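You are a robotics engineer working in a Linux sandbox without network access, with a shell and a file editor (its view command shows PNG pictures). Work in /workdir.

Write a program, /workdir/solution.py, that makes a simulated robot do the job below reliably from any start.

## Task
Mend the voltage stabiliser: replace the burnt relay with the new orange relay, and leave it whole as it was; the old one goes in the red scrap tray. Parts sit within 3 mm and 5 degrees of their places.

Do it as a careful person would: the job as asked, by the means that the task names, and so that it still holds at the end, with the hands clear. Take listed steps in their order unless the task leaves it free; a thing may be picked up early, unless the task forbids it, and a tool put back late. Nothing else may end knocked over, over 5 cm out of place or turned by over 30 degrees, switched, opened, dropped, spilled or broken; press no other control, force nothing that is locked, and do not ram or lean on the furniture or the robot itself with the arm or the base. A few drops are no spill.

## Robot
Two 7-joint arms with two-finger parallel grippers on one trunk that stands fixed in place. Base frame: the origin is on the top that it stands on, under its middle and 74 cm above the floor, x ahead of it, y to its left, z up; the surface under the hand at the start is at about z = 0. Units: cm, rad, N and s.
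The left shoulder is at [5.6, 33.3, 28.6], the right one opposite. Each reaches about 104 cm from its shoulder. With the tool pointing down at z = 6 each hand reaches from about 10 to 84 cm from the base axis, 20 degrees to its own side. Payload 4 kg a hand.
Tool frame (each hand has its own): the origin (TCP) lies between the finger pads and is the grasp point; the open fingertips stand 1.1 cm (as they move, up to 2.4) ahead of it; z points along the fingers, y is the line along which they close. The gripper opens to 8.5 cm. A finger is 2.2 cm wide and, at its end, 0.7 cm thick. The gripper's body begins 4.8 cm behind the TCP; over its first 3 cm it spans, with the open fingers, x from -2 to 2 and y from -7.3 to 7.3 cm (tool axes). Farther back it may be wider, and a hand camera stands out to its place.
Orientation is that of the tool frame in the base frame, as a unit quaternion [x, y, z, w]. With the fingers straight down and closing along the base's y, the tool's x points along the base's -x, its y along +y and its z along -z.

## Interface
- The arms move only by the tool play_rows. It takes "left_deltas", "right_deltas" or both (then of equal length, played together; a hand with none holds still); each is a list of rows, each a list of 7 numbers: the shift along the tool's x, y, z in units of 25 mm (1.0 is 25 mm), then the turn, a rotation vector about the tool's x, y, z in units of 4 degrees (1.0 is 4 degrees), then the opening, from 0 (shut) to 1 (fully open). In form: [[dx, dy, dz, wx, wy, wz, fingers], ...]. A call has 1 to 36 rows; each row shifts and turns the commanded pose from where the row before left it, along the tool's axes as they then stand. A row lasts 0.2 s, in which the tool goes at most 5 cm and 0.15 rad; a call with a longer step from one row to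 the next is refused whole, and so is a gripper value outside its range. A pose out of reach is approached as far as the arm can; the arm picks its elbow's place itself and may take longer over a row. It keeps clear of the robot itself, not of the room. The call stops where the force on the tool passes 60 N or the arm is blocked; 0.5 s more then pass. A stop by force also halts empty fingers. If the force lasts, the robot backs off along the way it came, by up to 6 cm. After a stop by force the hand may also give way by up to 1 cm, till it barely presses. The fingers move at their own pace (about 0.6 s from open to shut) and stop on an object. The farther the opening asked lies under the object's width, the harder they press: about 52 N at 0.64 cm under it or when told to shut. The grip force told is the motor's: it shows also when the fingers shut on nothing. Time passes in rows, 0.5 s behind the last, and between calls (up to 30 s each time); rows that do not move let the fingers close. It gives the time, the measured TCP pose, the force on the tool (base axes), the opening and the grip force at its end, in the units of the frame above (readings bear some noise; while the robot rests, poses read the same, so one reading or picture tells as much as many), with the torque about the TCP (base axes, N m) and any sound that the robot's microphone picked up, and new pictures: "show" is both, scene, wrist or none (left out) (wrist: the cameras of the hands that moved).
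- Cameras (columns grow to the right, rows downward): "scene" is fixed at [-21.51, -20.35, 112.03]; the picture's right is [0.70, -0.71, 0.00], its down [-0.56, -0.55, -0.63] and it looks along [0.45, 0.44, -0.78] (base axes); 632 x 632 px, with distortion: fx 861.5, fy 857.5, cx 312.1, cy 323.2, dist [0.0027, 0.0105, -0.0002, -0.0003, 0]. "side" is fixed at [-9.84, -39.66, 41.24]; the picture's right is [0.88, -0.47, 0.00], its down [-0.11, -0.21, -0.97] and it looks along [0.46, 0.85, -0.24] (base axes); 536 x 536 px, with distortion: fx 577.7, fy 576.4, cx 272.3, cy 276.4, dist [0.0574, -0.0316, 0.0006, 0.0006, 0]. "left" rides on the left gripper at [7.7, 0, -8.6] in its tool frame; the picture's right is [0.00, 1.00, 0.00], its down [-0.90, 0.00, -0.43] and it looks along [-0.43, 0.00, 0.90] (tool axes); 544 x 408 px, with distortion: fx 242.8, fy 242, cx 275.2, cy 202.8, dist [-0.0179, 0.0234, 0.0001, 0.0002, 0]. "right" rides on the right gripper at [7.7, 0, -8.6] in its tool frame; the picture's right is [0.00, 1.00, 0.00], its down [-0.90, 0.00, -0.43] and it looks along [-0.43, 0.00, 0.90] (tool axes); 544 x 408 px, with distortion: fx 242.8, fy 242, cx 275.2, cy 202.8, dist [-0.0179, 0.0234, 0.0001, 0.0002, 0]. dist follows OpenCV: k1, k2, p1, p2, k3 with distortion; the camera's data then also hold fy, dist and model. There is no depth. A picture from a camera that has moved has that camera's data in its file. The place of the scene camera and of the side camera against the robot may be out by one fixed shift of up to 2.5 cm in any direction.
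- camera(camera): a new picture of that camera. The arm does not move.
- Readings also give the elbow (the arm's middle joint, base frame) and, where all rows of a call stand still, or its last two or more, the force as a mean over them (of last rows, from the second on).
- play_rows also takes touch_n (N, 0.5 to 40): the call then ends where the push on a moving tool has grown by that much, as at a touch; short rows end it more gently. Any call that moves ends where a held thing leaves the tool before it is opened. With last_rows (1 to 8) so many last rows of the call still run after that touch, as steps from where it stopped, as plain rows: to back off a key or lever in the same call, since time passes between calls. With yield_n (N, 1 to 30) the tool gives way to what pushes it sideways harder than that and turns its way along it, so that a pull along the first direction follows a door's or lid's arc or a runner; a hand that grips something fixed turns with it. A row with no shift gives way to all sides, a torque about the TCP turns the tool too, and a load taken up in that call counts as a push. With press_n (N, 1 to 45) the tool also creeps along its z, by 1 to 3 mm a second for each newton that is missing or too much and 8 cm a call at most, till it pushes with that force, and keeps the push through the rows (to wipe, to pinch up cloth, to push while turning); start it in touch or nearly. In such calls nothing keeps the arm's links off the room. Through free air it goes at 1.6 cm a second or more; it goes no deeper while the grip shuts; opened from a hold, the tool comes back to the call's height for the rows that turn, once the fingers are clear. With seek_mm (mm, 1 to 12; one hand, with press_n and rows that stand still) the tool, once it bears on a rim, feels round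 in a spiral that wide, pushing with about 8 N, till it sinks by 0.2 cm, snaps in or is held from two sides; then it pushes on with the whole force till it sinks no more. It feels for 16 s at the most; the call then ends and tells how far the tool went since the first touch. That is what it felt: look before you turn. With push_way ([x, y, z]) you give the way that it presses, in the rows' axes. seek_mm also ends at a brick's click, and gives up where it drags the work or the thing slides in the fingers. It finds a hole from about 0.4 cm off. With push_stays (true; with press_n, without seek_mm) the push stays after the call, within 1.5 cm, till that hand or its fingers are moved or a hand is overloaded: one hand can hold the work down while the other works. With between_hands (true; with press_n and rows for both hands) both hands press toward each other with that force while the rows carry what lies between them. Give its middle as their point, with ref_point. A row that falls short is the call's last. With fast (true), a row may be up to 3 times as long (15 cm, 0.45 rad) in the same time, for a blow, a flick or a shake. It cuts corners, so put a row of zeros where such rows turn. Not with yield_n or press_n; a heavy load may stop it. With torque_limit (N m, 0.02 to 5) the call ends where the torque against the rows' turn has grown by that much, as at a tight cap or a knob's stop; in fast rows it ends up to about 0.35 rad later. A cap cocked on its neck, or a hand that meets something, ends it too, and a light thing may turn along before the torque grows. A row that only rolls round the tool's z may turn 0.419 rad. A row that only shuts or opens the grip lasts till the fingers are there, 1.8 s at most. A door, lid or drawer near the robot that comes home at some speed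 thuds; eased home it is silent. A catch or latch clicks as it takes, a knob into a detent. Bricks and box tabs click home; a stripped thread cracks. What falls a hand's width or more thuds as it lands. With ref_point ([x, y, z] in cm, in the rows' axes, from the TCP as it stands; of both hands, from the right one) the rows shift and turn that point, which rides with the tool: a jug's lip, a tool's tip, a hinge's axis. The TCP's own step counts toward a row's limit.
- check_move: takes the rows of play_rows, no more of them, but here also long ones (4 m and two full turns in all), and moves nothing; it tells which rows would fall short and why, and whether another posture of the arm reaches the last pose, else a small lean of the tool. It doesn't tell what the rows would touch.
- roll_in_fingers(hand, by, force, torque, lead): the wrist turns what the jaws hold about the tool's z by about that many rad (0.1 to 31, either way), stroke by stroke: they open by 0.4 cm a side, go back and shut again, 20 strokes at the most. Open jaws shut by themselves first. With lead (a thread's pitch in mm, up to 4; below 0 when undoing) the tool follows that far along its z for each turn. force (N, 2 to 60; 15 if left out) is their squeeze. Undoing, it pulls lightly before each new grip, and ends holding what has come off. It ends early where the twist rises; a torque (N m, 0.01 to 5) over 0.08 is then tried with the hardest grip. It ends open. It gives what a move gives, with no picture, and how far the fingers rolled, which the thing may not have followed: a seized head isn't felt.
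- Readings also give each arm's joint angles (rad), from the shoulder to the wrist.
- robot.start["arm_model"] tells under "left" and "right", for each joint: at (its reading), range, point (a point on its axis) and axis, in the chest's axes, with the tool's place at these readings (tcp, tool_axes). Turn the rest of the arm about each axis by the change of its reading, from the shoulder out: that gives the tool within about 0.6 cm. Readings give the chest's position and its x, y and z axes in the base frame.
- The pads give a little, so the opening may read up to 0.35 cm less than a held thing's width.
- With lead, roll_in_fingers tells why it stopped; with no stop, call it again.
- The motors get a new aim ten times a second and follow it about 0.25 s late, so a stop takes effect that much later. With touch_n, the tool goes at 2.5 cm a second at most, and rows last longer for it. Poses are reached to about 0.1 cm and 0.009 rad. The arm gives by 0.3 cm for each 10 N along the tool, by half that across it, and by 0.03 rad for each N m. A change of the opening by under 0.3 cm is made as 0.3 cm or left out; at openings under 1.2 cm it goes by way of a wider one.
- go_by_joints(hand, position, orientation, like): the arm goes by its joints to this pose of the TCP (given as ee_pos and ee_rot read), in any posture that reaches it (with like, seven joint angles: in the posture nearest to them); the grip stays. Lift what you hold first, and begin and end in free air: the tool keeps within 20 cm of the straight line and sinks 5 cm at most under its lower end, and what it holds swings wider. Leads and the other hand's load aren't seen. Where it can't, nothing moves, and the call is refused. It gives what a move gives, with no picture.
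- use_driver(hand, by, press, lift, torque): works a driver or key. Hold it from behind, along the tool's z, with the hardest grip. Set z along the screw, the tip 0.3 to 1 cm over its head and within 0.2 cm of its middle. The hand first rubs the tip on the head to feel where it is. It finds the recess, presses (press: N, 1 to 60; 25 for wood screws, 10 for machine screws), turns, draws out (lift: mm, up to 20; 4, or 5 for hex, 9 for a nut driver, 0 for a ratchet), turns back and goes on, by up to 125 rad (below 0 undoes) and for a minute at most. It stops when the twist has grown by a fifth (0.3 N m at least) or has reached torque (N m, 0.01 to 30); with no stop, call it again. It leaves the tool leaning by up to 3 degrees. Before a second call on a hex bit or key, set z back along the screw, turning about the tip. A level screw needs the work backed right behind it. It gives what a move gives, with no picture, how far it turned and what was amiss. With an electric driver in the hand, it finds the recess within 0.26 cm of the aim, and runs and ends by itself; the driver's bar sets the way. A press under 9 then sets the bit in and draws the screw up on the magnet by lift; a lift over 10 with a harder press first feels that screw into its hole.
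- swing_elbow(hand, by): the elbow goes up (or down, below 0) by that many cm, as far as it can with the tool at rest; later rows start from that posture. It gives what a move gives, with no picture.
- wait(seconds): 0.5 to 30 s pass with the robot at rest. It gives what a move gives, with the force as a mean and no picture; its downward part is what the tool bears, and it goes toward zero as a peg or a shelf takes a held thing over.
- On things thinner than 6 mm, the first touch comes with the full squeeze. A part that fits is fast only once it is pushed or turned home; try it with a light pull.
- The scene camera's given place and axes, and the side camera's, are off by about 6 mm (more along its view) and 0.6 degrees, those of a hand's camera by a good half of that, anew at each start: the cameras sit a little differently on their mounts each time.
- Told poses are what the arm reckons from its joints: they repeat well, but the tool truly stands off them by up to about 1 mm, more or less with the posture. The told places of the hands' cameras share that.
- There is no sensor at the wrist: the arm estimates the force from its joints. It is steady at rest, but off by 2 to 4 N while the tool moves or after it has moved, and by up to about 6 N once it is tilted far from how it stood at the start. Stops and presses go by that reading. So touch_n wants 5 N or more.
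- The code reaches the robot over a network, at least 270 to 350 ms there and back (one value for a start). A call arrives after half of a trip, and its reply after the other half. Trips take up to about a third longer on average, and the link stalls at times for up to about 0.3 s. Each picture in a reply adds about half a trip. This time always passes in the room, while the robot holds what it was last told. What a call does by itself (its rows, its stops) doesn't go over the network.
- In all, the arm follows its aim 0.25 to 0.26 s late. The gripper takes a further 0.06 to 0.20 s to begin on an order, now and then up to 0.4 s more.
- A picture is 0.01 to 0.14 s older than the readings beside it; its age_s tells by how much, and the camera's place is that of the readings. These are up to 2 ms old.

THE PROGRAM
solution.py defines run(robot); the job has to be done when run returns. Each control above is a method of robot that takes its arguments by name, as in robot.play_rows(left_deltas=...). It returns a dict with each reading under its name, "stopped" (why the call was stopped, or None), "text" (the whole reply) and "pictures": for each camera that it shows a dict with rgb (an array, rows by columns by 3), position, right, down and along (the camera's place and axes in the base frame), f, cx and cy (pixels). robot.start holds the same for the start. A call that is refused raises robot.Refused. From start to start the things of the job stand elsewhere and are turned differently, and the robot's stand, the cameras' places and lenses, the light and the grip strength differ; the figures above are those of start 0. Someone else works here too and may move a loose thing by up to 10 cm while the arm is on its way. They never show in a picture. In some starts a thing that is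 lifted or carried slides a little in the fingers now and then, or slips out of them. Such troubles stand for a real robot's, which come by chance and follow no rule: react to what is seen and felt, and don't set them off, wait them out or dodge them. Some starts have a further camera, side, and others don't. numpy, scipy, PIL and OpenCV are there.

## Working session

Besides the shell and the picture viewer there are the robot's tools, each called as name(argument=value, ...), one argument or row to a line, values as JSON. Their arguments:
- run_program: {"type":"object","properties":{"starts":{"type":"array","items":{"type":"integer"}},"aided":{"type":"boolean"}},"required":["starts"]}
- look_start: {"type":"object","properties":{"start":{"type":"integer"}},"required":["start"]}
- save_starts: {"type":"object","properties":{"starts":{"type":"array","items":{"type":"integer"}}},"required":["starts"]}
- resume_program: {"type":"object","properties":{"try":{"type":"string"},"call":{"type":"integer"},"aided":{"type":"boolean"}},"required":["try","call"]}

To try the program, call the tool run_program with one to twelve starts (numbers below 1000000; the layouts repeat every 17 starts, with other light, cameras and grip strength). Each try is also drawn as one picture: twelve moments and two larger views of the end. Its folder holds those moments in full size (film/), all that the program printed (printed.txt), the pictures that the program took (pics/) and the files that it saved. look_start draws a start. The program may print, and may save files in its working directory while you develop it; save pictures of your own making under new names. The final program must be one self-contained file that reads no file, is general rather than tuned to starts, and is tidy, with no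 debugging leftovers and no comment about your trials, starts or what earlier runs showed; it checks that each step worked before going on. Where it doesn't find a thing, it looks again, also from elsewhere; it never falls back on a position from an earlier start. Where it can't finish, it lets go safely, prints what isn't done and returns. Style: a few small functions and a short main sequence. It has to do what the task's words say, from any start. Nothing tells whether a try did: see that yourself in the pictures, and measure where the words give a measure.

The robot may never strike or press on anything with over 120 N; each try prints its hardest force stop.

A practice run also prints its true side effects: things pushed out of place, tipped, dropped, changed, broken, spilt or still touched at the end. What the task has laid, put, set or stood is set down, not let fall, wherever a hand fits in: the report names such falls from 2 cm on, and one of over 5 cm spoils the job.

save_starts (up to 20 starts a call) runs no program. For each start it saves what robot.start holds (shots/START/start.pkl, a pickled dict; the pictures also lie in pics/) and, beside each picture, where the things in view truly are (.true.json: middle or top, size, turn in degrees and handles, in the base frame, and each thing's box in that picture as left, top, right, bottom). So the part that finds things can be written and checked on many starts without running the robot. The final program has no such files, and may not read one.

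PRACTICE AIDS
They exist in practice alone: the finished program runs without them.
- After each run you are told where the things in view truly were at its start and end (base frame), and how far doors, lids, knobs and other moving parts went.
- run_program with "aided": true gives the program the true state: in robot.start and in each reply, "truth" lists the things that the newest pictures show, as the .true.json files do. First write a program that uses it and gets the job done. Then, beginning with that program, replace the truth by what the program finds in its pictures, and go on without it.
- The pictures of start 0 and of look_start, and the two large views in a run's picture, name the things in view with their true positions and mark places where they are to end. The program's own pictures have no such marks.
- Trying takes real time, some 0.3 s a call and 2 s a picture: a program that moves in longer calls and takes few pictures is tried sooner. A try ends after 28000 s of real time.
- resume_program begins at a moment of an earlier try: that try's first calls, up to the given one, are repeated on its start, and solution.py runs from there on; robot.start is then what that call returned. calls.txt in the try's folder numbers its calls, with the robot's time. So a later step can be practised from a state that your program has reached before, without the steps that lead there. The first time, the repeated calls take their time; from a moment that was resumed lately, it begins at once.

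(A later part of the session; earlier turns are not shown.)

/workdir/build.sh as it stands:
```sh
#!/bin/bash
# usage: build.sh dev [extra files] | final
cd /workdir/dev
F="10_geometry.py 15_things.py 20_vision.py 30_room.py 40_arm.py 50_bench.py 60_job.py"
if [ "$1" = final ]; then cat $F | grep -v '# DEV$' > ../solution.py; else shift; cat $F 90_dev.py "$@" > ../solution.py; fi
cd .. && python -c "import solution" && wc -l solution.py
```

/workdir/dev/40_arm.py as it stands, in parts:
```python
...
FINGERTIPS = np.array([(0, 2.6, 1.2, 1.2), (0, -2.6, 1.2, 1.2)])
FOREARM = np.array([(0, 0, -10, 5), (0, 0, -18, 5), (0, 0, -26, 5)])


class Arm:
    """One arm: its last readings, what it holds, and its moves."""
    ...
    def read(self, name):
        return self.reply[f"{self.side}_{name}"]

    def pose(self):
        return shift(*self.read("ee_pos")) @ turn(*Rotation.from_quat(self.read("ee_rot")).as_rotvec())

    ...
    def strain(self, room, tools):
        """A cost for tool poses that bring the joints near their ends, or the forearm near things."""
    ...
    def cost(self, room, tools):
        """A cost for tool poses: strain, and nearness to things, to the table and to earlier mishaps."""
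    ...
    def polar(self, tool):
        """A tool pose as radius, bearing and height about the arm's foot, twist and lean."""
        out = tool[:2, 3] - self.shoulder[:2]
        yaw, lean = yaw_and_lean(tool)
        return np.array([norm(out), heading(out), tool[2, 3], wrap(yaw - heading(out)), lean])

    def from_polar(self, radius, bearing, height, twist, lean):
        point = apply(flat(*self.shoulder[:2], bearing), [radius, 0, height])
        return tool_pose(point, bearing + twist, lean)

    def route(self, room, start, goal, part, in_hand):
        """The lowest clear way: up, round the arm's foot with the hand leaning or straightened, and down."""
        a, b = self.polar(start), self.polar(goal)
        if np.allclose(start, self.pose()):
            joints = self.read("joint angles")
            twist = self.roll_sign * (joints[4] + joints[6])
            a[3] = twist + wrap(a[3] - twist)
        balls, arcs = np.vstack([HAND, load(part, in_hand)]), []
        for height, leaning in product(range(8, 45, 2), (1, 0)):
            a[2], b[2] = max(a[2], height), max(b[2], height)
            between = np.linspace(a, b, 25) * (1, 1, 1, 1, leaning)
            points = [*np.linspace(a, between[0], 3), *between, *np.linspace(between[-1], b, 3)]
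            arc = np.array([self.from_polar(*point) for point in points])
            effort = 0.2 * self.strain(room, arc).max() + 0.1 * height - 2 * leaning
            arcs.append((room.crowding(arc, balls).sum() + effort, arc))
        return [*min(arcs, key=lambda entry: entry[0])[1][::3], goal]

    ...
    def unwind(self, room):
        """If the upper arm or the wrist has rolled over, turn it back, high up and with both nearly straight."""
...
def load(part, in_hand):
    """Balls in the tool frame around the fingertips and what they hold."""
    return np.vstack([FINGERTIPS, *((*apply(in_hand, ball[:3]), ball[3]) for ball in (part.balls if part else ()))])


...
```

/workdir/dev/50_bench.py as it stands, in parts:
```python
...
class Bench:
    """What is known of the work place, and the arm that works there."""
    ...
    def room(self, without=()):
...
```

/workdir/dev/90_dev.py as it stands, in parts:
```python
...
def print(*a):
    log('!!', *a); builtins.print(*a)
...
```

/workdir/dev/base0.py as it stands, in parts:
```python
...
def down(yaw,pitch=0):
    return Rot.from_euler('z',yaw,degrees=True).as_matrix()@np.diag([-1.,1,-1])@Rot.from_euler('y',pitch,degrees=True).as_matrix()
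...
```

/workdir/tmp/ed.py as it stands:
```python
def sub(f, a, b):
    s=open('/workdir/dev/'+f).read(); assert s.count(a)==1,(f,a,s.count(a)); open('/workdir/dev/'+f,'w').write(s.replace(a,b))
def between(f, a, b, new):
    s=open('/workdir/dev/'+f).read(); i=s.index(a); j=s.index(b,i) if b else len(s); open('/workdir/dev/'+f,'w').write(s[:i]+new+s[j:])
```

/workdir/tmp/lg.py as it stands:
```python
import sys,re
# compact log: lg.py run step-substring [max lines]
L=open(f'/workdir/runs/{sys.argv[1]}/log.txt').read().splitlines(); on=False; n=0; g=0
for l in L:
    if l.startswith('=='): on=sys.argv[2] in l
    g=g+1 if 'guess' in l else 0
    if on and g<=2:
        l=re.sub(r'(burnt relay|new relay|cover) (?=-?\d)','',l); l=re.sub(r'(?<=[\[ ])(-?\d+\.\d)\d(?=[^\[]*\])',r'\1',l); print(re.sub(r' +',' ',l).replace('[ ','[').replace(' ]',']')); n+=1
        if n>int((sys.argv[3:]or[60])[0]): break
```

run_program(
  starts=[62,63,64,65],
)

```text
start 62: the program ran to its end; ended at 529 s after 199 calls; force stops 0; side effects: none; picture: runs/046_start62/film.png
truly, at the start (base frame, cm): voltage stabiliser middle [20.0, 27.8, 3.9], turned -98.0 degrees; orange relay middle [20.7, 32.7, 9.1], turned 82.0 degrees; orange relay middle [19.3, 22.8, 9.1], turned 82.0 degrees; orange relay middle [32.5, 17.5, 1.2], turned -2.0 degrees; clear cover middle [20.0, 27.8, 10.8], turned -98.0 degrees; burnt relay middle [20.0, 27.8, 9.1], turned 82.0 degrees; red scrap tray top [23.3, 45.0, 0.4], turned 90.0 degrees; orange pack cover middle [41.3, -10.5, 6.6], turned -90.0 degrees; leaflet middle [49.3, 26.4, 13.3], turned -97.0 degrees; cell holder middle [31.3, -10.5, 0.9], turned -90.0 degrees; relay block middle [21.8, 9.0, 0.8], turned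 -90.0 degrees; yellow banana plug middle [35.7, 63.2, 0.6], turned 90.0 degrees; red scrap tray middle [23.3, 45.0, 1.5], turned -90.0 degrees; cell holder middle [21.8, -10.5, 0.9], turned -90.0 degrees; yellow banana plug middle [35.7, 68.4, 0.6], turned 90.0 degrees; black thumb nut middle [38.3, -22.5, 0.8], turned 90.0 degrees
truly, at the end (base frame, cm): voltage stabiliser middle [20.0, 27.8, 3.9], turned -98.0 degrees; orange relay middle [20.7, 32.8, 9.1], turned 82.0 degrees; orange relay middle [19.3, 22.9, 9.1], turned 82.0 degrees; orange relay middle [20.0, 27.8, 9.1], turned 82.0 degrees; clear cover middle [20.0, 27.8, 10.8], turned -98.0 degrees; burnt relay middle [23.0, 45.2, 2.6], turned 149.0 degrees; red scrap tray top [23.3, 45.0, 0.4], turned 90.0 degrees; relay block middle [21.8, 9.0, 0.8], turned -90.0 degrees; teal cell middle [26.6, -40.8, 3.8], turned -60.0 degrees; teal cell middle [26.6, -45.0, 3.8], turned 80.0 degrees; red scrap tray middle [23.3, 45.0, 1.5], turned -90.0 degrees; teal cell middle [26.6, -49.2, 3.8], turned 10.0 degrees; teal cell middle [22.0, -40.8, 3.8], turned 160.0 degrees; teal cell middle [22.0, -45.0, 3.8], turned 90.0 degrees; leaflet middle [49.3, 26.4, 13.3], turned -97.0 degrees; green contact board middle [36.0, -45.0, 2.1], turned -90.0 degrees
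Trouble: the new relay has moved.
The stabiliser is mended.

start 63: the program ran to its end; ended at 526 s after 176 calls; force stops 0; side effects: none; picture: runs/046_start63/film.png
truly, at the start (base frame, cm): voltage stabiliser middle [32.6, 36.1, 3.9], turned -65.0 degrees; orange relay middle [30.4, 40.6, 9.1], turned 115.0 degrees; orange relay middle [34.7, 31.5, 9.1], turned 115.0 degrees; orange relay middle [18.7, 26.1, 1.2], turned 119.0 degrees; clear cover middle [32.6, 36.1, 10.8], turned -65.0 degrees; burnt relay middle [32.6, 36.1, 9.1], turned 115.0 degrees; red scrap tray top [28.3, 55.0, 0.4], turned 90.0 degrees; orange pack cover middle [46.3, -0.5, 6.6], turned -90.0 degrees; cell holder middle [36.3, -0.5, 0.9], turned -90.0 degrees; cell holder middle [26.8, -0.5, 0.9], turned -90.0 degrees; relay block middle [26.8, 19.0, 0.8], turned -90.0 degrees; leaflet middle [55.0, 30.2, 13.3], turned -93.0 degrees; blue spacer middle [37.3, -12.5, 1.5], turned 90.0 degrees; black thumb nut middle [43.3, -12.5, 0.8], turned 90.0 degrees; blue spacer middle [37.3, -17.5, 1.5], turned 90.0 degrees; black thumb nut middle [43.3, -18.0, 0.8], turned 90.0 degrees
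truly, at the end (base frame, cm): voltage stabiliser middle [32.5, 36.0, 3.9], turned -65.0 degrees; orange relay middle [30.3, 40.6, 9.1], turned 115.0 degrees; orange relay middle [34.6, 31.5, 9.1], turned 115.0 degrees; orange relay middle [32.5, 36.0, 9.1], turned 115.0 degrees; clear cover middle [32.5, 36.0, 10.8], turned -64.0 degrees; burnt relay middle [28.2, 55.1, 2.6], turned 120.0 degrees; red scrap tray top [28.3, 55.0, 0.4], turned 90.0 degrees; leaflet middle [55.0, 30.2, 13.3], turned -93.0 degrees; relay block middle [26.8, 19.0, 0.8], turned -90.0 degrees; teal cell middle [31.6, -39.2, 3.8], turned 10.0 degrees; teal cell middle [31.6, -35.0, 3.8], turned 80.0 degrees; teal cell middle [27.0, -35.0, 3.8], turned 90.0 degrees; red scrap tray middle [28.3, 55.0, 1.5], turned -90.0 degrees; teal cell middle [31.6, -30.8, 3.8], turned -60.0 degrees; teal cell middle [27.0, -30.8, 3.8], turned 160.0 degrees; cell block middle [29.3, -35.0, 1.2], turned -90.0 degrees
Trouble: the new relay is not where it was.
The stabiliser is mended.

start 64: the program ran to its end; ended at 267 s after 99 calls; force stops 0; side effects: none; picture: runs/046_start64/film.png
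truly, at the start (base frame, cm): voltage stabiliser middle [28.6, 27.0, 3.9], turned -72.0 degrees; orange relay middle [27.1, 31.8, 9.1], turned 108.0 degrees; orange relay middle [30.1, 22.3, 9.1], turned 108.0 degrees; orange relay middle [0.9, 21.4, 1.2], turned 159.0 degrees; clear cover middle [28.6, 27.0, 10.8], turned -72.0 degrees; burnt relay middle [28.6, 27.0, 9.1], turned 108.0 degrees; red scrap tray top [23.3, 45.0, 0.4], turned 90.0 degrees; orange pack cover middle [41.3, -10.5, 6.6], turned -90.0 degrees; cell holder middle [31.3, -10.5, 0.9], turned -90.0 degrees; relay block middle [21.8, 9.0, 0.8], turned -90.0 degrees; leaflet middle [53.2, 25.0, 13.3], turned -93.0 degrees; cell holder middle [21.8, -10.5, 0.9], turned -90.0 degrees; black thumb nut middle [38.3, -22.5, 0.8], turned 90.0 degrees; blue spacer middle [32.3, -22.5, 1.5], turned 90.0 degrees; red scrap tray middle [23.3, 45.0, 1.5], turned -90.0 degrees; yellow banana plug middle [35.7, 63.2, 0.6], turned 90.0 degrees
truly, at the end (base frame, cm): voltage stabiliser middle [28.6, 27.0, 3.9], turned -72.0 degrees; orange relay middle [27.1, 31.8, 9.1], turned 108.0 degrees; orange relay middle [30.1, 22.3, 9.1], turned 108.0 degrees; orange relay middle [-6.4, 15.6, 1.2], turned 155.0 degrees; clear cover middle [28.6, 27.0, 10.8], turned -72.0 degrees; burnt relay middle [28.6, 27.0, 9.1], turned 108.0 degrees; red scrap tray top [23.3, 45.0, 0.4], turned 90.0 degrees; teal cell middle [26.6, -40.8, 3.8], turned -60.0 degrees; teal cell middle [26.6, -45.0, 3.8], turned 80.0 degrees; teal cell middle [26.6, -49.2, 3.8], turned 10.0 degrees; teal cell middle [22.0, -40.8, 3.8], turned 160.0 degrees; teal cell middle [22.0, -45.0, 3.8], turned 90.0 degrees; green contact board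 middle [36.0, -45.0, 2.1], turned -90.0 degrees; board rest middle [36.0, -45.0, 0.7], turned -90.0 degrees; cell block middle [24.3, -45.0, 1.2], turned -90.0 degrees; fuse block middle [34.8, -33.7, 0.7], turned -90.0 degrees
Trouble: the new relay is not where it was.
Trouble: the left hand did not get to its place (None).
Trouble: the left hand did not get to its place (None).
Trouble: the left hand did not get to its place (None).
Trouble: the left hand did not get to its place (None).
Trouble: the left hand did not get to its place (None).
Trouble: the left hand did not get to its place (None).
Trouble: the left hand did not get to its place (None).
Trouble: the left hand did not get to its place (None).
Trouble: the left hand did not get to its place (None).
Not done: stand the new relay on its pins; take the cover off; find the burnt relay; put the burnt relay in the scrap tray; plug the new relay in; put the cover back.

start 65: the program ran to its end; ended at 549 s after 203 calls; force stops 0; side effects: none; picture: runs/046_start65/film.png
truly, at the start (base frame, cm): voltage stabiliser middle [18.6, 20.0, 3.9], turned -92.0 degrees; orange relay middle [18.8, 25.0, 9.1], turned 88.0 degrees; orange relay middle [18.5, 15.0, 9.1], turned 88.0 degrees; orange relay middle [12.5, -1.9, 1.2], turned -81.0 degrees; clear cover middle [18.6, 20.0, 10.8], turned -92.0 degrees; burnt relay middle [18.6, 20.0, 9.1], turned 88.0 degrees; red scrap tray top [37.9, 31.0, 0.4], turned 4.0 degrees; orange pack cover middle [46.3, -15.5, 6.6], turned -90.0 degrees; relay block middle [26.8, 4.0, 0.8], turned -90.0 degrees; cell holder middle [36.3, -15.5, 0.9], turned -90.0 degrees; cell holder middle [26.8, -15.5, 0.9], turned -90.0 degrees; leaflet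 middle [59.3, 23.3, 13.3], turned -100.0 degrees; blue spacer middle [37.3, -27.5, 1.5], turned 90.0 degrees; red scrap tray middle [37.9, 31.0, 1.5], turned -176.0 degrees; black thumb nut middle [43.3, -27.5, 0.8], turned 90.0 degrees; blue spacer middle [37.3, -32.5, 1.5], turned 90.0 degrees
truly, at the end (base frame, cm): voltage stabiliser middle [18.6, 20.0, 3.9], turned -92.0 degrees; orange relay middle [18.8, 25.0, 9.1], turned 88.0 degrees; orange relay middle [18.5, 15.0, 9.1], turned 88.0 degrees; orange relay middle [18.6, 20.0, 9.1], turned 88.0 degrees; clear cover middle [18.6, 20.0, 10.8], turned -92.0 degrees; burnt relay middle [37.6, 30.9, 2.6], turned 153.0 degrees; red scrap tray top [37.9, 31.0, 0.4], turned 4.0 degrees; relay block middle [26.8, 4.0, 0.8], turned -90.0 degrees; teal cell middle [31.6, -45.8, 3.8], turned -60.0 degrees; teal cell middle [27.0, -45.8, 3.8], turned 160.0 degrees; teal cell middle [31.6, -50.0, 3.8], turned 80.0 degrees; teal cell middle [27.0, -50.0, 3.8], turned 90.0 degrees; red scrap tray middle [37.9, 31.0, 1.5], turned -176.0 degrees; teal cell middle [31.6, -54.2, 3.8], turned 10.0 degrees; blue spacer middle [37.3, -32.5, 1.5], turned 90.0 degrees; cell block middle [29.3, -50.0, 1.2], turned -90.0 degrees
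Trouble: the new relay did not snap in.
Trouble: the new relay has left the fingers.
The stabiliser is mended.
```

View /workdir/runs/046_start64/film.png

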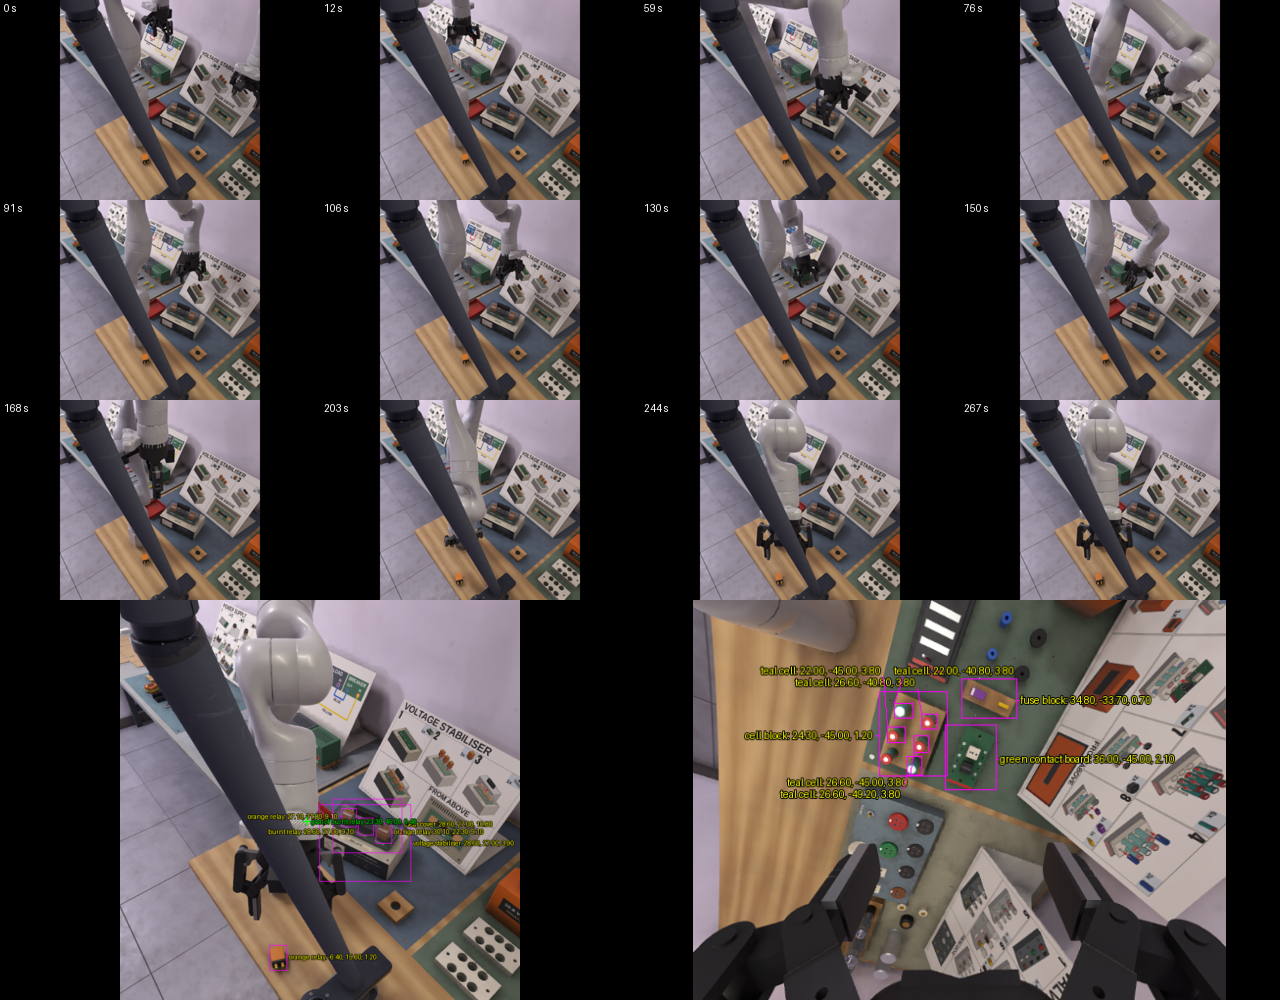

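```bash
cd /workdir && cp solution.py old/final_046.py && ./build.sh dev && tail -45 runs/046_start64/calls.txt | tr '\n' ';'
```

```text
1170 solution.py
55 204.2 s check_move;56 209.1 s play_rows;57 209.4 s camera;58 210.2 s check_move;59 217.3 s play_rows;60 220.6 s swing_elbow;61 220.9 s camera;62 224.0 s play_rows;63 225.6 s play_rows;64 226.6 s play_rows;65 227.6 s play_rows;66 228.6 s play_rows;67 230.4 s play_rows;68 231.4 s play_rows;69 232.4 s play_rows;70 233.4 s play_rows;71 234.7 s play_rows;72 235.7 s play_rows;73 236.7 s play_rows;74 237.7 s play_rows;75 239.4 s play_rows;76 240.4 s play_rows;77 241.4 s play_rows;78 242.4 s play_rows;79 244.0 s play_rows;80 245.0 s play_rows;81 246.0 s play_rows;82 247.0 s play_rows;83 248.8 s play_rows;84 249.8 s play_rows;85 250.8 s play_rows;86 251.8 s play_rows;87 253.5 s play_rows;88 254.5 s play_rows;89 255.5 s play_rows;90 256.5 s play_rows;91 258.2 s play_rows;92 259.2 s play_rows;93 260.3 s play_rows;94 261.3 s play_rows;95 262.9 s play_rows;96 263.9 s play_rows;97 264.9 s play_rows;98 265.9 s play_rows;99 266.9 s play_rows;
```

run_program(
  starts=[64,65],
  aided=true,
)

```text
start 64: the program ran to its end; ended at 438 s after 170 calls; force stops 0; side effects: none; picture: runs/047_start64/film.png
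truly, at the start (base frame, cm): voltage stabiliser middle [28.6, 27.0, 3.9], turned -72.0 degrees; orange relay middle [27.1, 31.8, 9.1], turned 108.0 degrees; orange relay middle [30.1, 22.3, 9.1], turned 108.0 degrees; orange relay middle [0.9, 21.4, 1.2], turned 159.0 degrees; clear cover middle [28.6, 27.0, 10.8], turned -72.0 degrees; burnt relay middle [28.6, 27.0, 9.1], turned 108.0 degrees; red scrap tray top [23.3, 45.0, 0.4], turned 90.0 degrees; orange pack cover middle [41.3, -10.5, 6.6], turned -90.0 degrees; cell holder middle [31.3, -10.5, 0.9], turned -90.0 degrees; relay block middle [21.8, 9.0, 0.8], turned -90.0 degrees; leaflet middle [53.2, 25.0, 13.3], turned -93.0 degrees; cell holder middle [21.8, -10.5, 0.9], turned -90.0 degrees; black thumb nut middle [38.3, -22.5, 0.8], turned 90.0 degrees; blue spacer middle [32.3, -22.5, 1.5], turned 90.0 degrees; red scrap tray middle [23.3, 45.0, 1.5], turned -90.0 degrees; yellow banana plug middle [35.7, 63.2, 0.6], turned 90.0 degrees
truly, at the end (base frame, cm): voltage stabiliser middle [28.6, 27.0, 3.9], turned -72.0 degrees; orange relay middle [27.1, 31.8, 9.1], turned 108.0 degrees; orange relay middle [30.1, 22.3, 9.1], turned 108.0 degrees; orange relay middle [28.6, 27.0, 9.1], turned 108.0 degrees; clear cover middle [28.6, 27.0, 10.8], turned -72.0 degrees; burnt relay middle [23.2, 45.0, 2.6], turned 150.0 degrees; red scrap tray top [23.3, 45.0, 0.4], turned 90.0 degrees; leaflet middle [53.2, 25.0, 13.3], turned -93.0 degrees; relay block middle [21.8, 9.0, 0.8], turned -90.0 degrees; teal cell middle [26.6, -40.8, 3.8], turned -60.0 degrees; teal cell middle [26.6, -45.0, 3.8], turned 80.0 degrees; red scrap tray middle [23.3, 45.0, 1.5], turned -90.0 degrees; teal cell middle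 [26.6, -49.2, 3.8], turned 10.0 degrees; teal cell middle [22.0, -40.8, 3.8], turned 160.0 degrees; teal cell middle [22.0, -45.0, 3.8], turned 90.0 degrees; green contact board middle [36.0, -45.0, 2.1], turned -90.0 degrees
The stabiliser is mended.

start 65: the program ran to its end; ended at 538 s after 211 calls; force stops 0; side effects: none; picture: runs/047_start65/film.png
truly, at the start (base frame, cm): voltage stabiliser middle [18.6, 20.0, 3.9], turned -92.0 degrees; orange relay middle [18.8, 25.0, 9.1], turned 88.0 degrees; orange relay middle [18.5, 15.0, 9.1], turned 88.0 degrees; orange relay middle [12.5, -1.9, 1.2], turned -81.0 degrees; clear cover middle [18.6, 20.0, 10.8], turned -92.0 degrees; burnt relay middle [18.6, 20.0, 9.1], turned 88.0 degrees; red scrap tray top [37.9, 31.0, 0.4], turned 4.0 degrees; orange pack cover middle [46.3, -15.5, 6.6], turned -90.0 degrees; relay block middle [26.8, 4.0, 0.8], turned -90.0 degrees; cell holder middle [36.3, -15.5, 0.9], turned -90.0 degrees; cell holder middle [26.8, -15.5, 0.9], turned -90.0 degrees; leaflet middle [59.3, 23.3, 13.3], turned -100.0 degrees; blue spacer middle [37.3, -27.5, 1.5], turned 90.0 degrees; red scrap tray middle [37.9, 31.0, 1.5], turned -176.0 degrees; black thumb nut middle [43.3, -27.5, 0.8], turned 90.0 degrees; blue spacer middle [37.3, -32.5, 1.5], turned 90.0 degrees
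truly, at the end (base frame, cm): voltage stabiliser middle [18.6, 20.0, 3.9], turned -92.0 degrees; orange relay middle [18.8, 25.0, 9.1], turned 88.0 degrees; orange relay middle [18.5, 15.0, 9.1], turned 88.0 degrees; orange relay middle [18.6, 20.0, 9.1], turned 88.0 degrees; clear cover middle [18.6, 20.0, 10.8], turned -92.0 degrees; burnt relay middle [37.7, 31.1, 2.6], turned -147.0 degrees; red scrap tray top [37.9, 31.0, 0.4], turned 4.0 degrees; relay block middle [26.8, 4.0, 0.8], turned -90.0 degrees; teal cell middle [31.6, -45.8, 3.8], turned -60.0 degrees; teal cell middle [27.0, -45.8, 3.8], turned 160.0 degrees; teal cell middle [31.6, -50.0, 3.8], turned 80.0 degrees; teal cell middle [27.0, -50.0, 3.8], turned 90.0 degrees; red scrap tray middle [37.9, 31.0, 1.5], turned -176.0 degrees; teal cell middle [31.6, -54.2, 3.8], turned 10.0 degrees; blue spacer middle [37.3, -32.5, 1.5], turned 90.0 degrees; cell block middle [29.3, -50.0, 1.2], turned -90.0 degrees
Trouble: the cover has left the fingers.
Trouble: the cover has left the fingers.
The stabiliser is mended.
```

```bash
cd /workdir && cat > dev/x_t.py <<'EOF'


import pickle
def run(robot):
    if 'arm_model' not in robot.start: robot.start['arm_model'] = pickle.load(open('/workdir/shots/5/start.pkl', 'rb'))['arm_model']
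    bench = Bench(robot); arm = bench.arm = bench.idle_arm
    bench.heights[:] = 0
    print(robot.start['text'][:900])
    r = robot.wait(seconds=0.5); arm.reply = r
    print(arm.polar(arm.pose()), arm.shoulder, arm.read('joint angles'), arm.read('elbow'))
    try: arm.unwind(bench.room())
    except Trouble as e: print(e)
    print(arm.reply['text'][:900]); print(arm.polar(arm.pose()))
EOF
./build.sh dev x_t.py; sed -n 40,62p runs/046_start64/calls.txt | tr '\n' ';'; python tmp/sum.py 47
```

```text
1183 solution.py
40 159.6 s camera;41 160.4 s check_move;42 168.5 s play_rows;43 172.4 s play_rows;44 172.8 s camera;45 191.9 s check_move;46 192.5 s check_move;47 193.0 s check_move;48 193.6 s check_move;49 194.1 s check_move;50 199.4 s play_rows;51 199.7 s camera;52 201.1 s play_rows;53 202.7 s play_rows;54 203.7 s play_rows;55 204.2 s check_move;56 209.1 s play_rows;57 209.4 s camera;58 210.2 s check_move;59 217.3 s play_rows;60 220.6 s swing_elbow;61 220.9 s camera;62 224.0 s play_rows;047_start64 grips [93, 95, 98, 97, 104, 10, 5, 20, 20, 5] sets 4 
     inspect#8 stabiliser 0.44 [ 8.8  2.8 -0.  -0.6]
047_start65 grips [23, 9, 4, 24, 23, 4, 9, 11] sets 4 
     [fit cover] !! Trouble: the cover has left the fingers. 
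     [fit cover] !! Trouble: the cover has left the fingers. 
     held#45 cover 0 [-0.04 -0.03  0.35 -0.4 ] 
     held#46 cover 0 [-0.02  0.03  0.4   0.2 ]
check cover [0.75 0.89 0.9 ]; check new relay [0.64 0.65 0.78]; check scrap tray [0.79 0.84 0.91]; check stabiliser [0.78 0.84 0.85]; confirm cover [0.57 0.65 0.71]; confirm new relay [0.38 0.48 0.56]; confirm stabiliser [0.47 0.48 0.52]; inspect cover [0.89 0.91]; inspect new relay [0.85 0.93]; inspect scrap tray [0.87 0.98]; inspect stabiliser [0.44 0.53 0.82]
```

resume_program(
  try="046_start64",
  call=60,
)

```text
start 64: the program ran to its end; ended at 227 s after 3 calls; force stops 0; side effects: none; picture: runs/048_start64/film.png
truly, at the start (base frame, cm): voltage stabiliser middle [28.6, 27.0, 3.9], turned -72.0 degrees; orange relay middle [27.1, 31.8, 9.1], turned 108.0 degrees; orange relay middle [30.1, 22.3, 9.1], turned 108.0 degrees; orange relay middle [0.9, 21.4, 1.2], turned 159.0 degrees; clear cover middle [28.6, 27.0, 10.8], turned -72.0 degrees; burnt relay middle [28.6, 27.0, 9.1], turned 108.0 degrees; red scrap tray top [23.3, 45.0, 0.4], turned 90.0 degrees; orange pack cover middle [41.3, -10.5, 6.6], turned -90.0 degrees; cell holder middle [31.3, -10.5, 0.9], turned -90.0 degrees; relay block middle [21.8, 9.0, 0.8], turned -90.0 degrees; leaflet middle [53.2, 25.0, 13.3], turned -93.0 degrees; cell holder middle [21.8, -10.5, 0.9], turned -90.0 degrees; black thumb nut middle [38.3, -22.5, 0.8], turned 90.0 degrees; blue spacer middle [32.3, -22.5, 1.5], turned 90.0 degrees; red scrap tray middle [23.3, 45.0, 1.5], turned -90.0 degrees; yellow banana plug middle [35.7, 63.2, 0.6], turned 90.0 degrees
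truly, at the end (base frame, cm): voltage stabiliser middle [28.6, 27.0, 3.9], turned -72.0 degrees; orange relay middle [27.1, 31.8, 9.1], turned 108.0 degrees; orange relay middle [30.1, 22.3, 9.1], turned 108.0 degrees; orange relay middle [-6.4, 15.6, 1.2], turned 155.0 degrees; clear cover middle [28.6, 27.0, 10.8], turned -72.0 degrees; burnt relay middle [28.6, 27.0, 9.1], turned 108.0 degrees; red scrap tray top [23.3, 45.0, 0.4], turned 90.0 degrees; teal cell middle [26.6, -40.8, 3.8], turned -60.0 degrees; teal cell middle [26.6, -45.0, 3.8], turned 80.0 degrees; teal cell middle [26.6, -49.2, 3.8], turned 10.0 degrees; teal cell middle [22.0, -40.8, 3.8], turned 160.0 degrees; teal cell middle [22.0, -45.0, 3.8], turned 90.0 degrees; green contact board middle [36.0, -45.0, 2.1], turned -90.0 degrees; board rest middle [36.0, -45.0, 0.7], turned -90.0 degrees; cell block middle [24.3, -45.0, 1.2], turned -90.0 degrees; fuse block middle [34.8, -33.7, 0.7], turned -90.0 degrees
time: 220.6
left_ee_pos: [-11.63, 13.78, 29.5]
left_ee_rot: [-0.269, 0.924, 0.074, 0.26]
left_ft_force: [1.3, 1.1, 2.0]
left_moment: [-0.19, 0.36, 0.08]
left_opening: 8.5
left_finger_force: 0.1
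left_joint angles: [-0.454, -0.344, -2.691, 1.66, 0.037, 1.688, 0.347]
left_elbow: [-7.71, 28.31, 68.1]
left hand out of reach, approached as far as the arm can: row 1
right_ee_pos: [32.69, -41.28, 38.05]
right_ee_rot: [0.553, 0.833, 0.001, 0.0]
right_ft_force: [-0.8, 0.4, 0.9]
right_moment: [0.04, -0.1, 0.07]
right_opening: 8.5
right_finger_force: 0.1
right_joint angles: [0.253, -0.11, 0.496, 1.714, 0.049, 1.524, 2.206]
right_elbow: [2.0, -34.71, 70.39]
chest position: [-0.02, 0.01, 28.59]
chest axes: [[1.0, 0.0, 0.0], [0.0, 1.0, 0.0], [0.0, 0.0, 1.0]]
[26.08 -2.31 29.49 -0.26 -0.55] [ 5.98 33.01 28.59] [-0.452, -0.344, -2.69, 1.66, 0.037, 1.688, 0.349] [-7.81, 28.31, 68.09]
the left hand did not get to its place (None)
time: 226.4
left_ee_pos: [-9.46, 8.93, 30.69]
left_ee_rot: [-0.363, 0.912, -0.07, -0.179]
left_ft_force: [-0.3, 0.4, 1.0]
left_moment: [-0.21, -0.01, 0.07]
left_opening: 8.5
left_finger_force: 0.0
left_joint angles: [-0.377, 0.356, -2.545, 2.162, 0.141, 0.899, 0.159]
left_elbow: [18.68, 39.91, 68.11]
right_ee_pos: [32.69, -41.28, 38.05]
right_ee_rot: [0.553, 0.833, 0.002, -0.001]
right_ft_force: [-0.8, 0.3, 0.9]
right_moment: [0.05, -0.11, 0.08]
right_opening: 8.5
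right_finger_force: 0.1
right_joint angles: [0.253, -0.11, 0.494, 1.714, 0.049, 1.524, 2.206]
right_elbow: [2.0, -34.71, 70.39]
left joints allow a turn about the tool's z of: [4.363, -3.665]
chest position: [-0.02, 0.01, 28.59]
chest axes: [[1.0, 0.0, 0.0], [0.0, 1.0, 0.0], [0.0, 0.0, 1.0]]
[28.6  -2.14 30.69 -0.24  0.39]
```

```bash
cd /workdir && PYTHONPATH=tmp python - <<'EOF'
from ed import *
sub('40_arm.py', '''        """The lowest clear way: up, round the arm's foot with the hand leaning or straightened, and down."""''',
 '''        """The lowest clear way: up, round the arm's foot, if need be straightened or drawn in, and down."""''')
sub('40_arm.py', """        for height, leaning in product(range(8, 45, 2), (1, 0)):
            a[2], b[2] = max(a[2], height), max(b[2], height)
            between = np.linspace(a, b, 25) * (1, 1, 1, 1, leaning)
            points = [*np.linspace(a, between[0], 3), *between, *np.linspace(between[-1], b, 3)]
            arc = np.array([self.from_polar(*point) for point in points])
            effort = 0.2 * self.strain(room, arc).max() + 0.1 * height - 2 * leaning
""", """        for height, (leaning, widest, effort) in product(range(8, 45, 2), SWINGS):
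            a[2], b[2] = max(a[2], height), max(b[2], height)
            between = np.linspace(a, b, 25) * (1, 1, 1, 1, leaning)
            between[:, 0] = np.minimum(between[:, 0], widest)
            points = [*np.linspace(a, between[0], 3, False), *between, *np.linspace(between[-1], b, 4)[1:]]
            arc = np.array([self.from_polar(*point) for point in points])
            effort += 0.2 * self.strain(room, arc).max() + 0.1 * height
""")
sub('40_arm.py', """FOREARM = np.array([(0, 0, -10, 5), (0, 0, -18, 5), (0, 0, -26, 5)])
""", """FOREARM = np.array([(0, 0, -10, 5), (0, 0, -18, 5), (0, 0, -26, 5)])
# Ways to swing round the arm's foot: the share of its lean that the hand keeps, the widest radius, a cost.
SWINGS = [(1, np.inf, 0), (0, np.inf, 2), (0, 26, 5), (0, 20, 8)]
""")
EOF
./build.sh dev x_t.py; python - <<'EOF'
import pickle
m=pickle.load(open('/workdir/shots/5/start.pkl','rb'))['arm_model']['left']
print(m['range']); print(m['point'])
EOF
```

```text
1186 solution.py
[[-3.05433, 3.05433], [-2.19911, 2.19911], [-3.05433, 3.05433], [0.03491, 2.53073], [-3.05433, 3.05433], [-2.04204, 2.04204], [-3.05433, 3.05433]]
[[6.0, 33.0, -12.83], [6.01, 33.54, 0.0], [10.09, 34.11, 20.64], [14.43, 33.47, 41.23], [33.07, 41.73, 36.81], [42.41, 46.2, 34.59], [42.42, 46.18, 17.84]]
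```

resume_program(
  try="046_start64",
  call=60,
)

```text
start 64: the program ran to its end; ended at 237 s after 4 calls; force stops 0; side effects: none; picture: runs/049_start64/film.png
truly, at the start (base frame, cm): voltage stabiliser middle [28.6, 27.0, 3.9], turned -72.0 degrees; orange relay middle [27.1, 31.8, 9.1], turned 108.0 degrees; orange relay middle [30.1, 22.3, 9.1], turned 108.0 degrees; orange relay middle [0.9, 21.4, 1.2], turned 159.0 degrees; clear cover middle [28.6, 27.0, 10.8], turned -72.0 degrees; burnt relay middle [28.6, 27.0, 9.1], turned 108.0 degrees; red scrap tray top [23.3, 45.0, 0.4], turned 90.0 degrees; orange pack cover middle [41.3, -10.5, 6.6], turned -90.0 degrees; cell holder middle [31.3, -10.5, 0.9], turned -90.0 degrees; relay block middle [21.8, 9.0, 0.8], turned -90.0 degrees; leaflet middle [53.2, 25.0, 13.3], turned -93.0 degrees; cell holder middle [21.8, -10.5, 0.9], turned -90.0 degrees; black thumb nut middle [38.3, -22.5, 0.8], turned 90.0 degrees; blue spacer middle [32.3, -22.5, 1.5], turned 90.0 degrees; red scrap tray middle [23.3, 45.0, 1.5], turned -90.0 degrees; yellow banana plug middle [35.7, 63.2, 0.6], turned 90.0 degrees
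truly, at the end (base frame, cm): voltage stabiliser middle [28.6, 27.0, 3.9], turned -72.0 degrees; orange relay middle [27.1, 31.8, 9.1], turned 108.0 degrees; orange relay middle [30.1, 22.3, 9.1], turned 108.0 degrees; orange relay middle [-6.4, 15.6, 1.2], turned 155.0 degrees; clear cover middle [28.6, 27.0, 10.8], turned -72.0 degrees; burnt relay middle [28.6, 27.0, 9.1], turned 108.0 degrees; red scrap tray top [23.3, 45.0, 0.4], turned 90.0 degrees; teal cell middle [26.6, -40.8, 3.8], turned -60.0 degrees; teal cell middle [26.6, -45.0, 3.8], turned 80.0 degrees; teal cell middle [26.6, -49.2, 3.8], turned 10.0 degrees; teal cell middle [22.0, -40.8, 3.8], turned 160.0 degrees; teal cell middle [22.0, -45.0, 3.8], turned 90.0 degrees; green contact board middle [36.0, -45.0, 2.1], turned -90.0 degrees; board rest middle [36.0, -45.0, 0.7], turned -90.0 degrees; cell block middle [24.3, -45.0, 1.2], turned -90.0 degrees; fuse block middle [34.8, -33.7, 0.7], turned -90.0 degrees
time: 220.6
left_ee_pos: [-11.63, 13.78, 29.5]
left_ee_rot: [-0.269, 0.924, 0.074, 0.26]
left_ft_force: [1.3, 1.1, 2.0]
left_moment: [-0.19, 0.36, 0.08]
left_opening: 8.5
left_finger_force: 0.1
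left_joint angles: [-0.454, -0.344, -2.691, 1.66, 0.037, 1.688, 0.347]
left_elbow: [-7.71, 28.31, 68.1]
left hand out of reach, approached as far as the arm can: row 1
right_ee_pos: [32.69, -41.28, 38.05]
right_ee_rot: [0.553, 0.833, 0.001, 0.0]
right_ft_force: [-0.8, 0.4, 0.9]
right_moment: [0.04, -0.1, 0.07]
right_opening: 8.5
right_finger_force: 0.1
right_joint angles: [0.253, -0.11, 0.496, 1.714, 0.049, 1.524, 2.206]
right_elbow: [2.0, -34.71, 70.39]
chest position: [-0.02, 0.01, 28.59]
chest axes: [[1.0, 0.0, 0.0], [0.0, 1.0, 0.0], [0.0, 0.0, 1.0]]
[26.08 -2.31 29.49 -0.26 -0.55] [ 5.98 33.01 28.59] [-0.452, -0.344, -2.69, 1.66, 0.037, 1.688, 0.349] [-7.81, 28.31, 68.09]
time: 236.4
left_ee_pos: [50.65, 2.52, 41.99]
left_ee_rot: [0.86, -0.267, 0.416, 0.129]
left_ft_force: [-0.3, 1.7, 1.1]
left_moment: [-0.05, 0.22, -0.15]
left_opening: 8.5
left_finger_force: 0.1
left_joint angles: [0.185, 0.007, -0.408, 1.869, -0.016, 0.365, 0.021]
left_elbow: [6.11, 33.59, 70.69]
right_ee_pos: [32.69, -41.28, 38.05]
right_ee_rot: [0.553, 0.833, 0.002, -0.001]
right_ft_force: [-0.8, 0.4, 0.8]
right_moment: [0.05, -0.09, 0.05]
right_opening: 8.5
right_finger_force: 0.1
right_joint angles: [0.253, -0.11, 0.494, 1.714, 0.049, 1.524, 2.206]
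right_elbow: [2.0, -34.71, 70.39]
chest position: [-0.02, 0.01, 28.59]
chest axes: [[1.0, 0.0, 0.0], [0.0, 1.0, 0.0], [0.0, 0.0, 1.0]]
[54.08 -0.6  41.99 -0.    0.9 ]
```

```bash
cd /workdir && cat > dev/x_res.py <<'EOF'


import pickle
_run1 = run
def run(robot):
    if 'arm_model' not in robot.start: robot.start['arm_model'] = pickle.load(open('/workdir/shots/5/start.pkl', 'rb'))['arm_model']
    _run1(robot)
EOF
./build.sh dev x_res.py; cat tmp/plan.py
```

```text
1180 solution.py
from maps import *
import time
from multiprocessing import Pool
def one(r):
    S=shots(r)
    if len(S)<10: return r+' short'
    for m in S: m.setdefault('loose',{}); m.setdefault('mount',[0]*6)
    K=S[9]['known']; F=lambda n,d=0: flat(*K[n]['centre'][:2],np.radians(K[n]['yaw']+d))
    b=Bench(R()); b.arm,b.idle_arm=b.idle_arm,b.arm; a=b.arm
    V=[m for m in S[:5] if m['tag'].startswith('survey')]
    b.heights,b.bare=map_table([sview(m) for m in V])
    b.note(STABILISER,F('voltage stabiliser',180)); b.note(TRAY,F('red scrap tray')); b.note(NEW,F('orange relay')@NEW.rests[1]@shift(z=0.43))
    if len(S)>12 and 'new relay' in S[11]['loose'] and apart(np.array(S[11]['loose']['new relay']),b.loose[NEW])[1]>0.3: print('other rest',r)
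    out=[]; s.log=lambda *x: out.append(f"{x[1]:.0f}({x[3][0]:.0f},{x[3][1]:.0f},{x[3][2]:.0f})L{x[2][4]:.1f}") if 'grip?' in x[0] else None
    def bring(b,part,goals,pen=0.0):
        room=b.room(without=[part]); g,w=choose_grip(a,room,part,b.where(part),goals,pen); b.seated.discard(part)
        return np.argmin(pen+a.cost(room,goals@g)+way_cost(b.loose.get(part,b.seat(COVER))@g,goals@g))
    s.bring=bring; b.check=lambda p:None; t=time.process_time()
    try:
        for part in (NEW,COVER):
            s.set_down=lambda b,goal: b.loose.__setitem__(part,goal); stand_on_table(b,part); out.append('|')
        b.seats[BURNT]=b.seats[NEW]
        bring(b,BURNT,b.where(TRAY)@spun([shift(z=TRAY_FLOOR)@x for x in BURNT.rests],30))
        for part in (NEW,COVER): bring(b,part,b.seat(part)[None]); b.loose.pop(part)
    except Trouble as e: out.append(str(e))
    return f"L{int(r[9:])%17} {r[:3]}_{r[9:]} v{len(V)} {' '.join(out)} {time.process_time()-t:.0f}s"
seen={}
for r in RUNS:
    if r!='039_start41' and len(shots(r))>=10: seen[int(r[9:])%17]=r
with Pool(2) as P:
    for o in P.imap(one,[seen[k] for k in sorted(seen)]):
        if o: print(o)
```

resume_program(
  try="046_start64",
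  call=98,
  aided=true,
)

```text
start 64: the program ran to its end; ended at 738 s after 171 calls; force stops 0; side effects: none; picture: runs/050_start64/film.png
truly, at the start (base frame, cm): voltage stabiliser middle [28.6, 27.0, 3.9], turned -72.0 degrees; orange relay middle [27.1, 31.8, 9.1], turned 108.0 degrees; orange relay middle [30.1, 22.3, 9.1], turned 108.0 degrees; orange relay middle [0.9, 21.4, 1.2], turned 159.0 degrees; clear cover middle [28.6, 27.0, 10.8], turned -72.0 degrees; burnt relay middle [28.6, 27.0, 9.1], turned 108.0 degrees; red scrap tray top [23.3, 45.0, 0.4], turned 90.0 degrees; orange pack cover middle [41.3, -10.5, 6.6], turned -90.0 degrees; cell holder middle [31.3, -10.5, 0.9], turned -90.0 degrees; relay block middle [21.8, 9.0, 0.8], turned -90.0 degrees; leaflet middle [53.2, 25.0, 13.3], turned -93.0 degrees; cell holder middle [21.8, -10.5, 0.9], turned -90.0 degrees; black thumb nut middle [38.3, -22.5, 0.8], turned 90.0 degrees; blue spacer middle [32.3, -22.5, 1.5], turned 90.0 degrees; red scrap tray middle [23.3, 45.0, 1.5], turned -90.0 degrees; yellow banana plug middle [35.7, 63.2, 0.6], turned 90.0 degrees
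truly, at the end (base frame, cm): voltage stabiliser middle [28.6, 27.0, 3.9], turned -72.0 degrees; orange relay middle [27.1, 31.8, 9.1], turned 108.0 degrees; orange relay middle [30.1, 22.3, 9.1], turned 108.0 degrees; orange relay middle [28.6, 27.0, 9.1], turned 108.0 degrees; clear cover middle [28.6, 27.0, 10.8], turned -72.0 degrees; burnt relay middle [23.3, 44.9, 2.6], turned 150.0 degrees; red scrap tray top [23.3, 45.0, 0.4], turned 90.0 degrees; leaflet middle [53.2, 25.0, 13.3], turned -93.0 degrees; relay block middle [21.8, 9.0, 0.8], turned -90.0 degrees; teal cell middle [26.6, -40.8, 3.8], turned -60.0 degrees; teal cell middle [26.6, -45.0, 3.8], turned 80.0 degrees; red scrap tray middle [23.3, 45.0, 1.5], turned -90.0 degrees; teal cell middle [26.6, -49.2, 3.8], turned 10.0 degrees; teal cell middle [22.0, -40.8, 3.8], turned 160.0 degrees; teal cell middle [22.0, -45.0, 3.8], turned 90.0 degrees; green contact board middle [36.0, -45.0, 2.1], turned -90.0 degrees
The stabiliser is mended.
```

```bash
cd /workdir && python tmp/lg.py 050_start64 '' 36; echo; python tmp/lg.py 047_start64 '' 30
```

```text
== look_around stabiliser t 265.9 cpu 1
 guess #4 stabiliser 0.56 [29.3 26.8 0.] err [0.7 -0.1 0.] yaw 179.8 tilt 0/0
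 guess #4 stabiliser 0.48 [38.2 29.8 0.] err [9.6 2.8 -0.] yaw -0.1 tilt 0/0
 unwound [-1.2 0.2 -2.7 1.8 0.1 1.3 -0.0] [-0.1 0.0 -0.7 1.8 -0.0 0.3 0.0]
 mount [0.0 0.4 0.0] [-0.0 -0.0 -0.0]
inspect #6 stabiliser 0.67 [28.6 27. 0.] err [0.0 -0. 0.] yaw 179.1 tilt 0/0
 mount [-0.7 0.2 -0.3] [0.0 0.9 0.4]
inspect #8 stabiliser 0.44 [37.7 29.4 0.] err [9.1 2.4 -0.] yaw -0.6 tilt 0/0
 mount [-0.0 0.4 0.0] [-0.2 -0.1 -0.0]
inspect #10 stabiliser 0.84 [28.6 27.0 0.] err [0.0 0.0 0.] yaw 179.5 tilt 0/0
 guess #10 scrap tray 0.85 [23.2 45.0 0.] err [-0.0 0.0 0.] yaw 179.6 tilt 0/0
 guess #10 scrap tray 0.31 [25.5 43.7 0.] err [2.2 -1.2 0.] yaw 104.7 tilt 0/0
inspect #12 scrap tray 0.91 [23.3 45.1 0.] err [-0. 0.1 0.] yaw -0.1 tilt 0/0
 guess #12 0.53 [-6.2 15.9 1.2] err [-0.0 0. 0.] yaw 0.4 tilt 90/90
 guess #12 0.24 [-4.0 16.5 2.6] err [2.3 0.9 0.9] yaw -107.0 tilt 0/90
inspect #14 0.86 [-6.2 15.9 1.2] err [-0.0 -0.0 0.] yaw 0.2 tilt 90/90
== stand_on_table new relay t 444.8 cpu 67
 grip? 98.7 [21.3 -2.1 2.7 -1.4 0.6] [32. 10. 1.2] [34.2 -0.7 2.7 1.5 0.6]
check #15 0.95 [-6.2 16.0 1.2] err [-0.0 0.0 0.] yaw 0.6 tilt 90/90
confirm #16 0.9 [-6.2 16.0 1.2] err [-0.0 0.0 0.] yaw 0.6 tilt 90/90
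 set [0.0 -0.0 0.0]
check #17 0.96 [32.1 9.9 1.2] err [-0.0 -0.1 0.] yaw 0.1 tilt 90/90
 grip? 19.9 [35.4 -0.7 2.8 -0.0 -0.4] [36. 12. 2.6] [36.3 -0.6 3.1 1.4 1.1]
check #18 0.77 [32.0 9.9 1.2] err [-0.0 -0.1 0.] yaw -0.2 tilt 90/90
confirm #19 0.59 [32.0 9.9 1.2] err [-0.0 -0.1 0.] yaw -0.2 tilt 90/90
 set [0.0 -0.0 -0.0]
check #20 0.72 [36.1 11.9 2.6] err [0.0 -0.1 -0.0] yaw 0.2 tilt 0/0
== stand_on_table cover t 564.8 cpu 96
 grip? 4.8 [23.6 -0.2 15.4 2.1 0.2] [10. -16. 6.5] [48.8 -1.4 8.4 -0.0 0.2]
check #21 stabiliser 0.92 [28.6 26.9 0.] err [0.0 -0.0 0.] yaw 179.6 tilt 0/0
confirm #22 stabiliser 0.59 [28.6 26.9 0.] err [0.0 -0.0 0.] yaw 179.6 tilt 0/0
 set [0.0 -0.0 0.]
check #23 0.98 [10. -16.0 6.5] err [-0.1 -0.1 0.] yaw -179.9 tilt 0/0
== single_out burnt relay t 608.1 cpu 98
 orange [0.4 -0.2 0.3]
== scrap burnt relay t 615.2 cpu 99
 grip? 20.3 [23.6 -0.2 10.6 -0.9 -0.2] [23.3 45.1 3.] [21.2 0.6 4.1 -1.1 -0.2]

== look_around stabiliser t 0.0 cpu 1
 guess #4 stabiliser 0.48 [29.3 26.7 0.] err [0.7 -0.2 0.] yaw 179.8 tilt 0/0
 guess #4 stabiliser 0.35 [38.0 29.7 0.] err [9.4 2.7 -0.] yaw 0.1 tilt 0/0
 mount [0.0 0.4 -0.0] [-0.1 -0.0 -0.0]
inspect #6 stabiliser 0.53 [28.8 26.9 0.] err [0.2 -0.0 0.] yaw 179.3 tilt 0/0
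 mount [-0.3 0.5 0.0] [-0.1 0.2 0.2]
inspect #8 stabiliser 0.44 [37.4 29.8 0.] err [8.8 2.8 -0.] yaw -0.6 tilt 0/0
 mount [-0.1 0.5 0.0] [-0.1 0.0 0.]
inspect #10 stabiliser 0.88 [28.6 26.9 0.] err [0.0 -0.0 0.] yaw 179.7 tilt 0/0
 guess #10 scrap tray 0.85 [23.2 44.9 0.] err [-0.0 -0.0 0.] yaw -180.0 tilt 0/0
 guess #10 scrap tray 0.26 [25.8 43.6 0.] err [2.5 -1.3 0.] yaw 107.7 tilt 0/0
inspect #12 scrap tray 0.87 [23.3 45.0 0.] err [0.0 0.0 0.] yaw 179.9 tilt 0/0
 guess #12 0.62 [1.0 21.8 1.2] err [0.0 0.0 0.] yaw 1.0 tilt 90/90
 guess #12 0.25 [38.7 -5.9 1.2] err [37.4 -27.5 0.] yaw -37.7 tilt 90/90
inspect #14 0.93 [1.1 21.8 1.2] err [0.0 0.0 0.] yaw -0.8 tilt 90/90
== stand_on_table new relay t 158.7 cpu 60
 grip? 93.1 [12.6 -1.9 2.8 0.0 -0.3] [32. 8. 1.2] [36.1 -0.7 2.8 1.5 -0.3]
 grip? 94.9 [12.6 -1.9 2.5 -1.6 0.8] [10. -6. 1.4] [38.2 -1.4 2.1 1.9 -0.7]
 grip? 98.5 [12.6 -1.9 2.6 1.5 -0.7] [12. 0. 1.4] [33.0 -1.3 2.0 -1.5 0.7]
 grip? 96.8 [12.6 -1.9 2.4 -1.6 0.9] [12. -2. 1.4] [34.9 -1.3 2.2 1.6 -0.6]
 grip? 104.3 [12.6 -1.9 2.8 -3.1 0.3] [34. 8. 1.2] [37.6 -0.7 2.8 -1.9 0.3]
check #15 0.83 [1.0 21.7 1.2] err [-0.0 -0.0 0.] yaw -0.2 tilt 90/90
confirm #16 0.68 [1.0 21.7 1.2] err [-0.0 -0.0 0.] yaw -0.2 tilt 90/90
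 set [0. -0.0 0.0]
check #17 0.84 [34.0 7.9 1.2] err [0.0 -0.0 0.] yaw 0.1 tilt 90/90
 grip? 9.8 [37.5 -0.7 2.8 -1.6 -0.7] [34. 10. 2.6] [36.5 -0.7 3.5 1.7 0.8]
check #18 0.9 [34. 7.9 1.2] err [0.0 -0.0 0.] yaw 0.2 tilt 90/90
confirm #19 0.61 [34. 7.9 1.2] err [0.0 -0.0 0.] yaw 0.2 tilt 90/90
 set [-0.0 0.0 -0.1]
check #20 0.65 [33.9 10. 2.6] err [-0.0 -0.1 -0.0] yaw 0.0 tilt 0/0
== stand_on_table cover t 268.2 cpu 82
```

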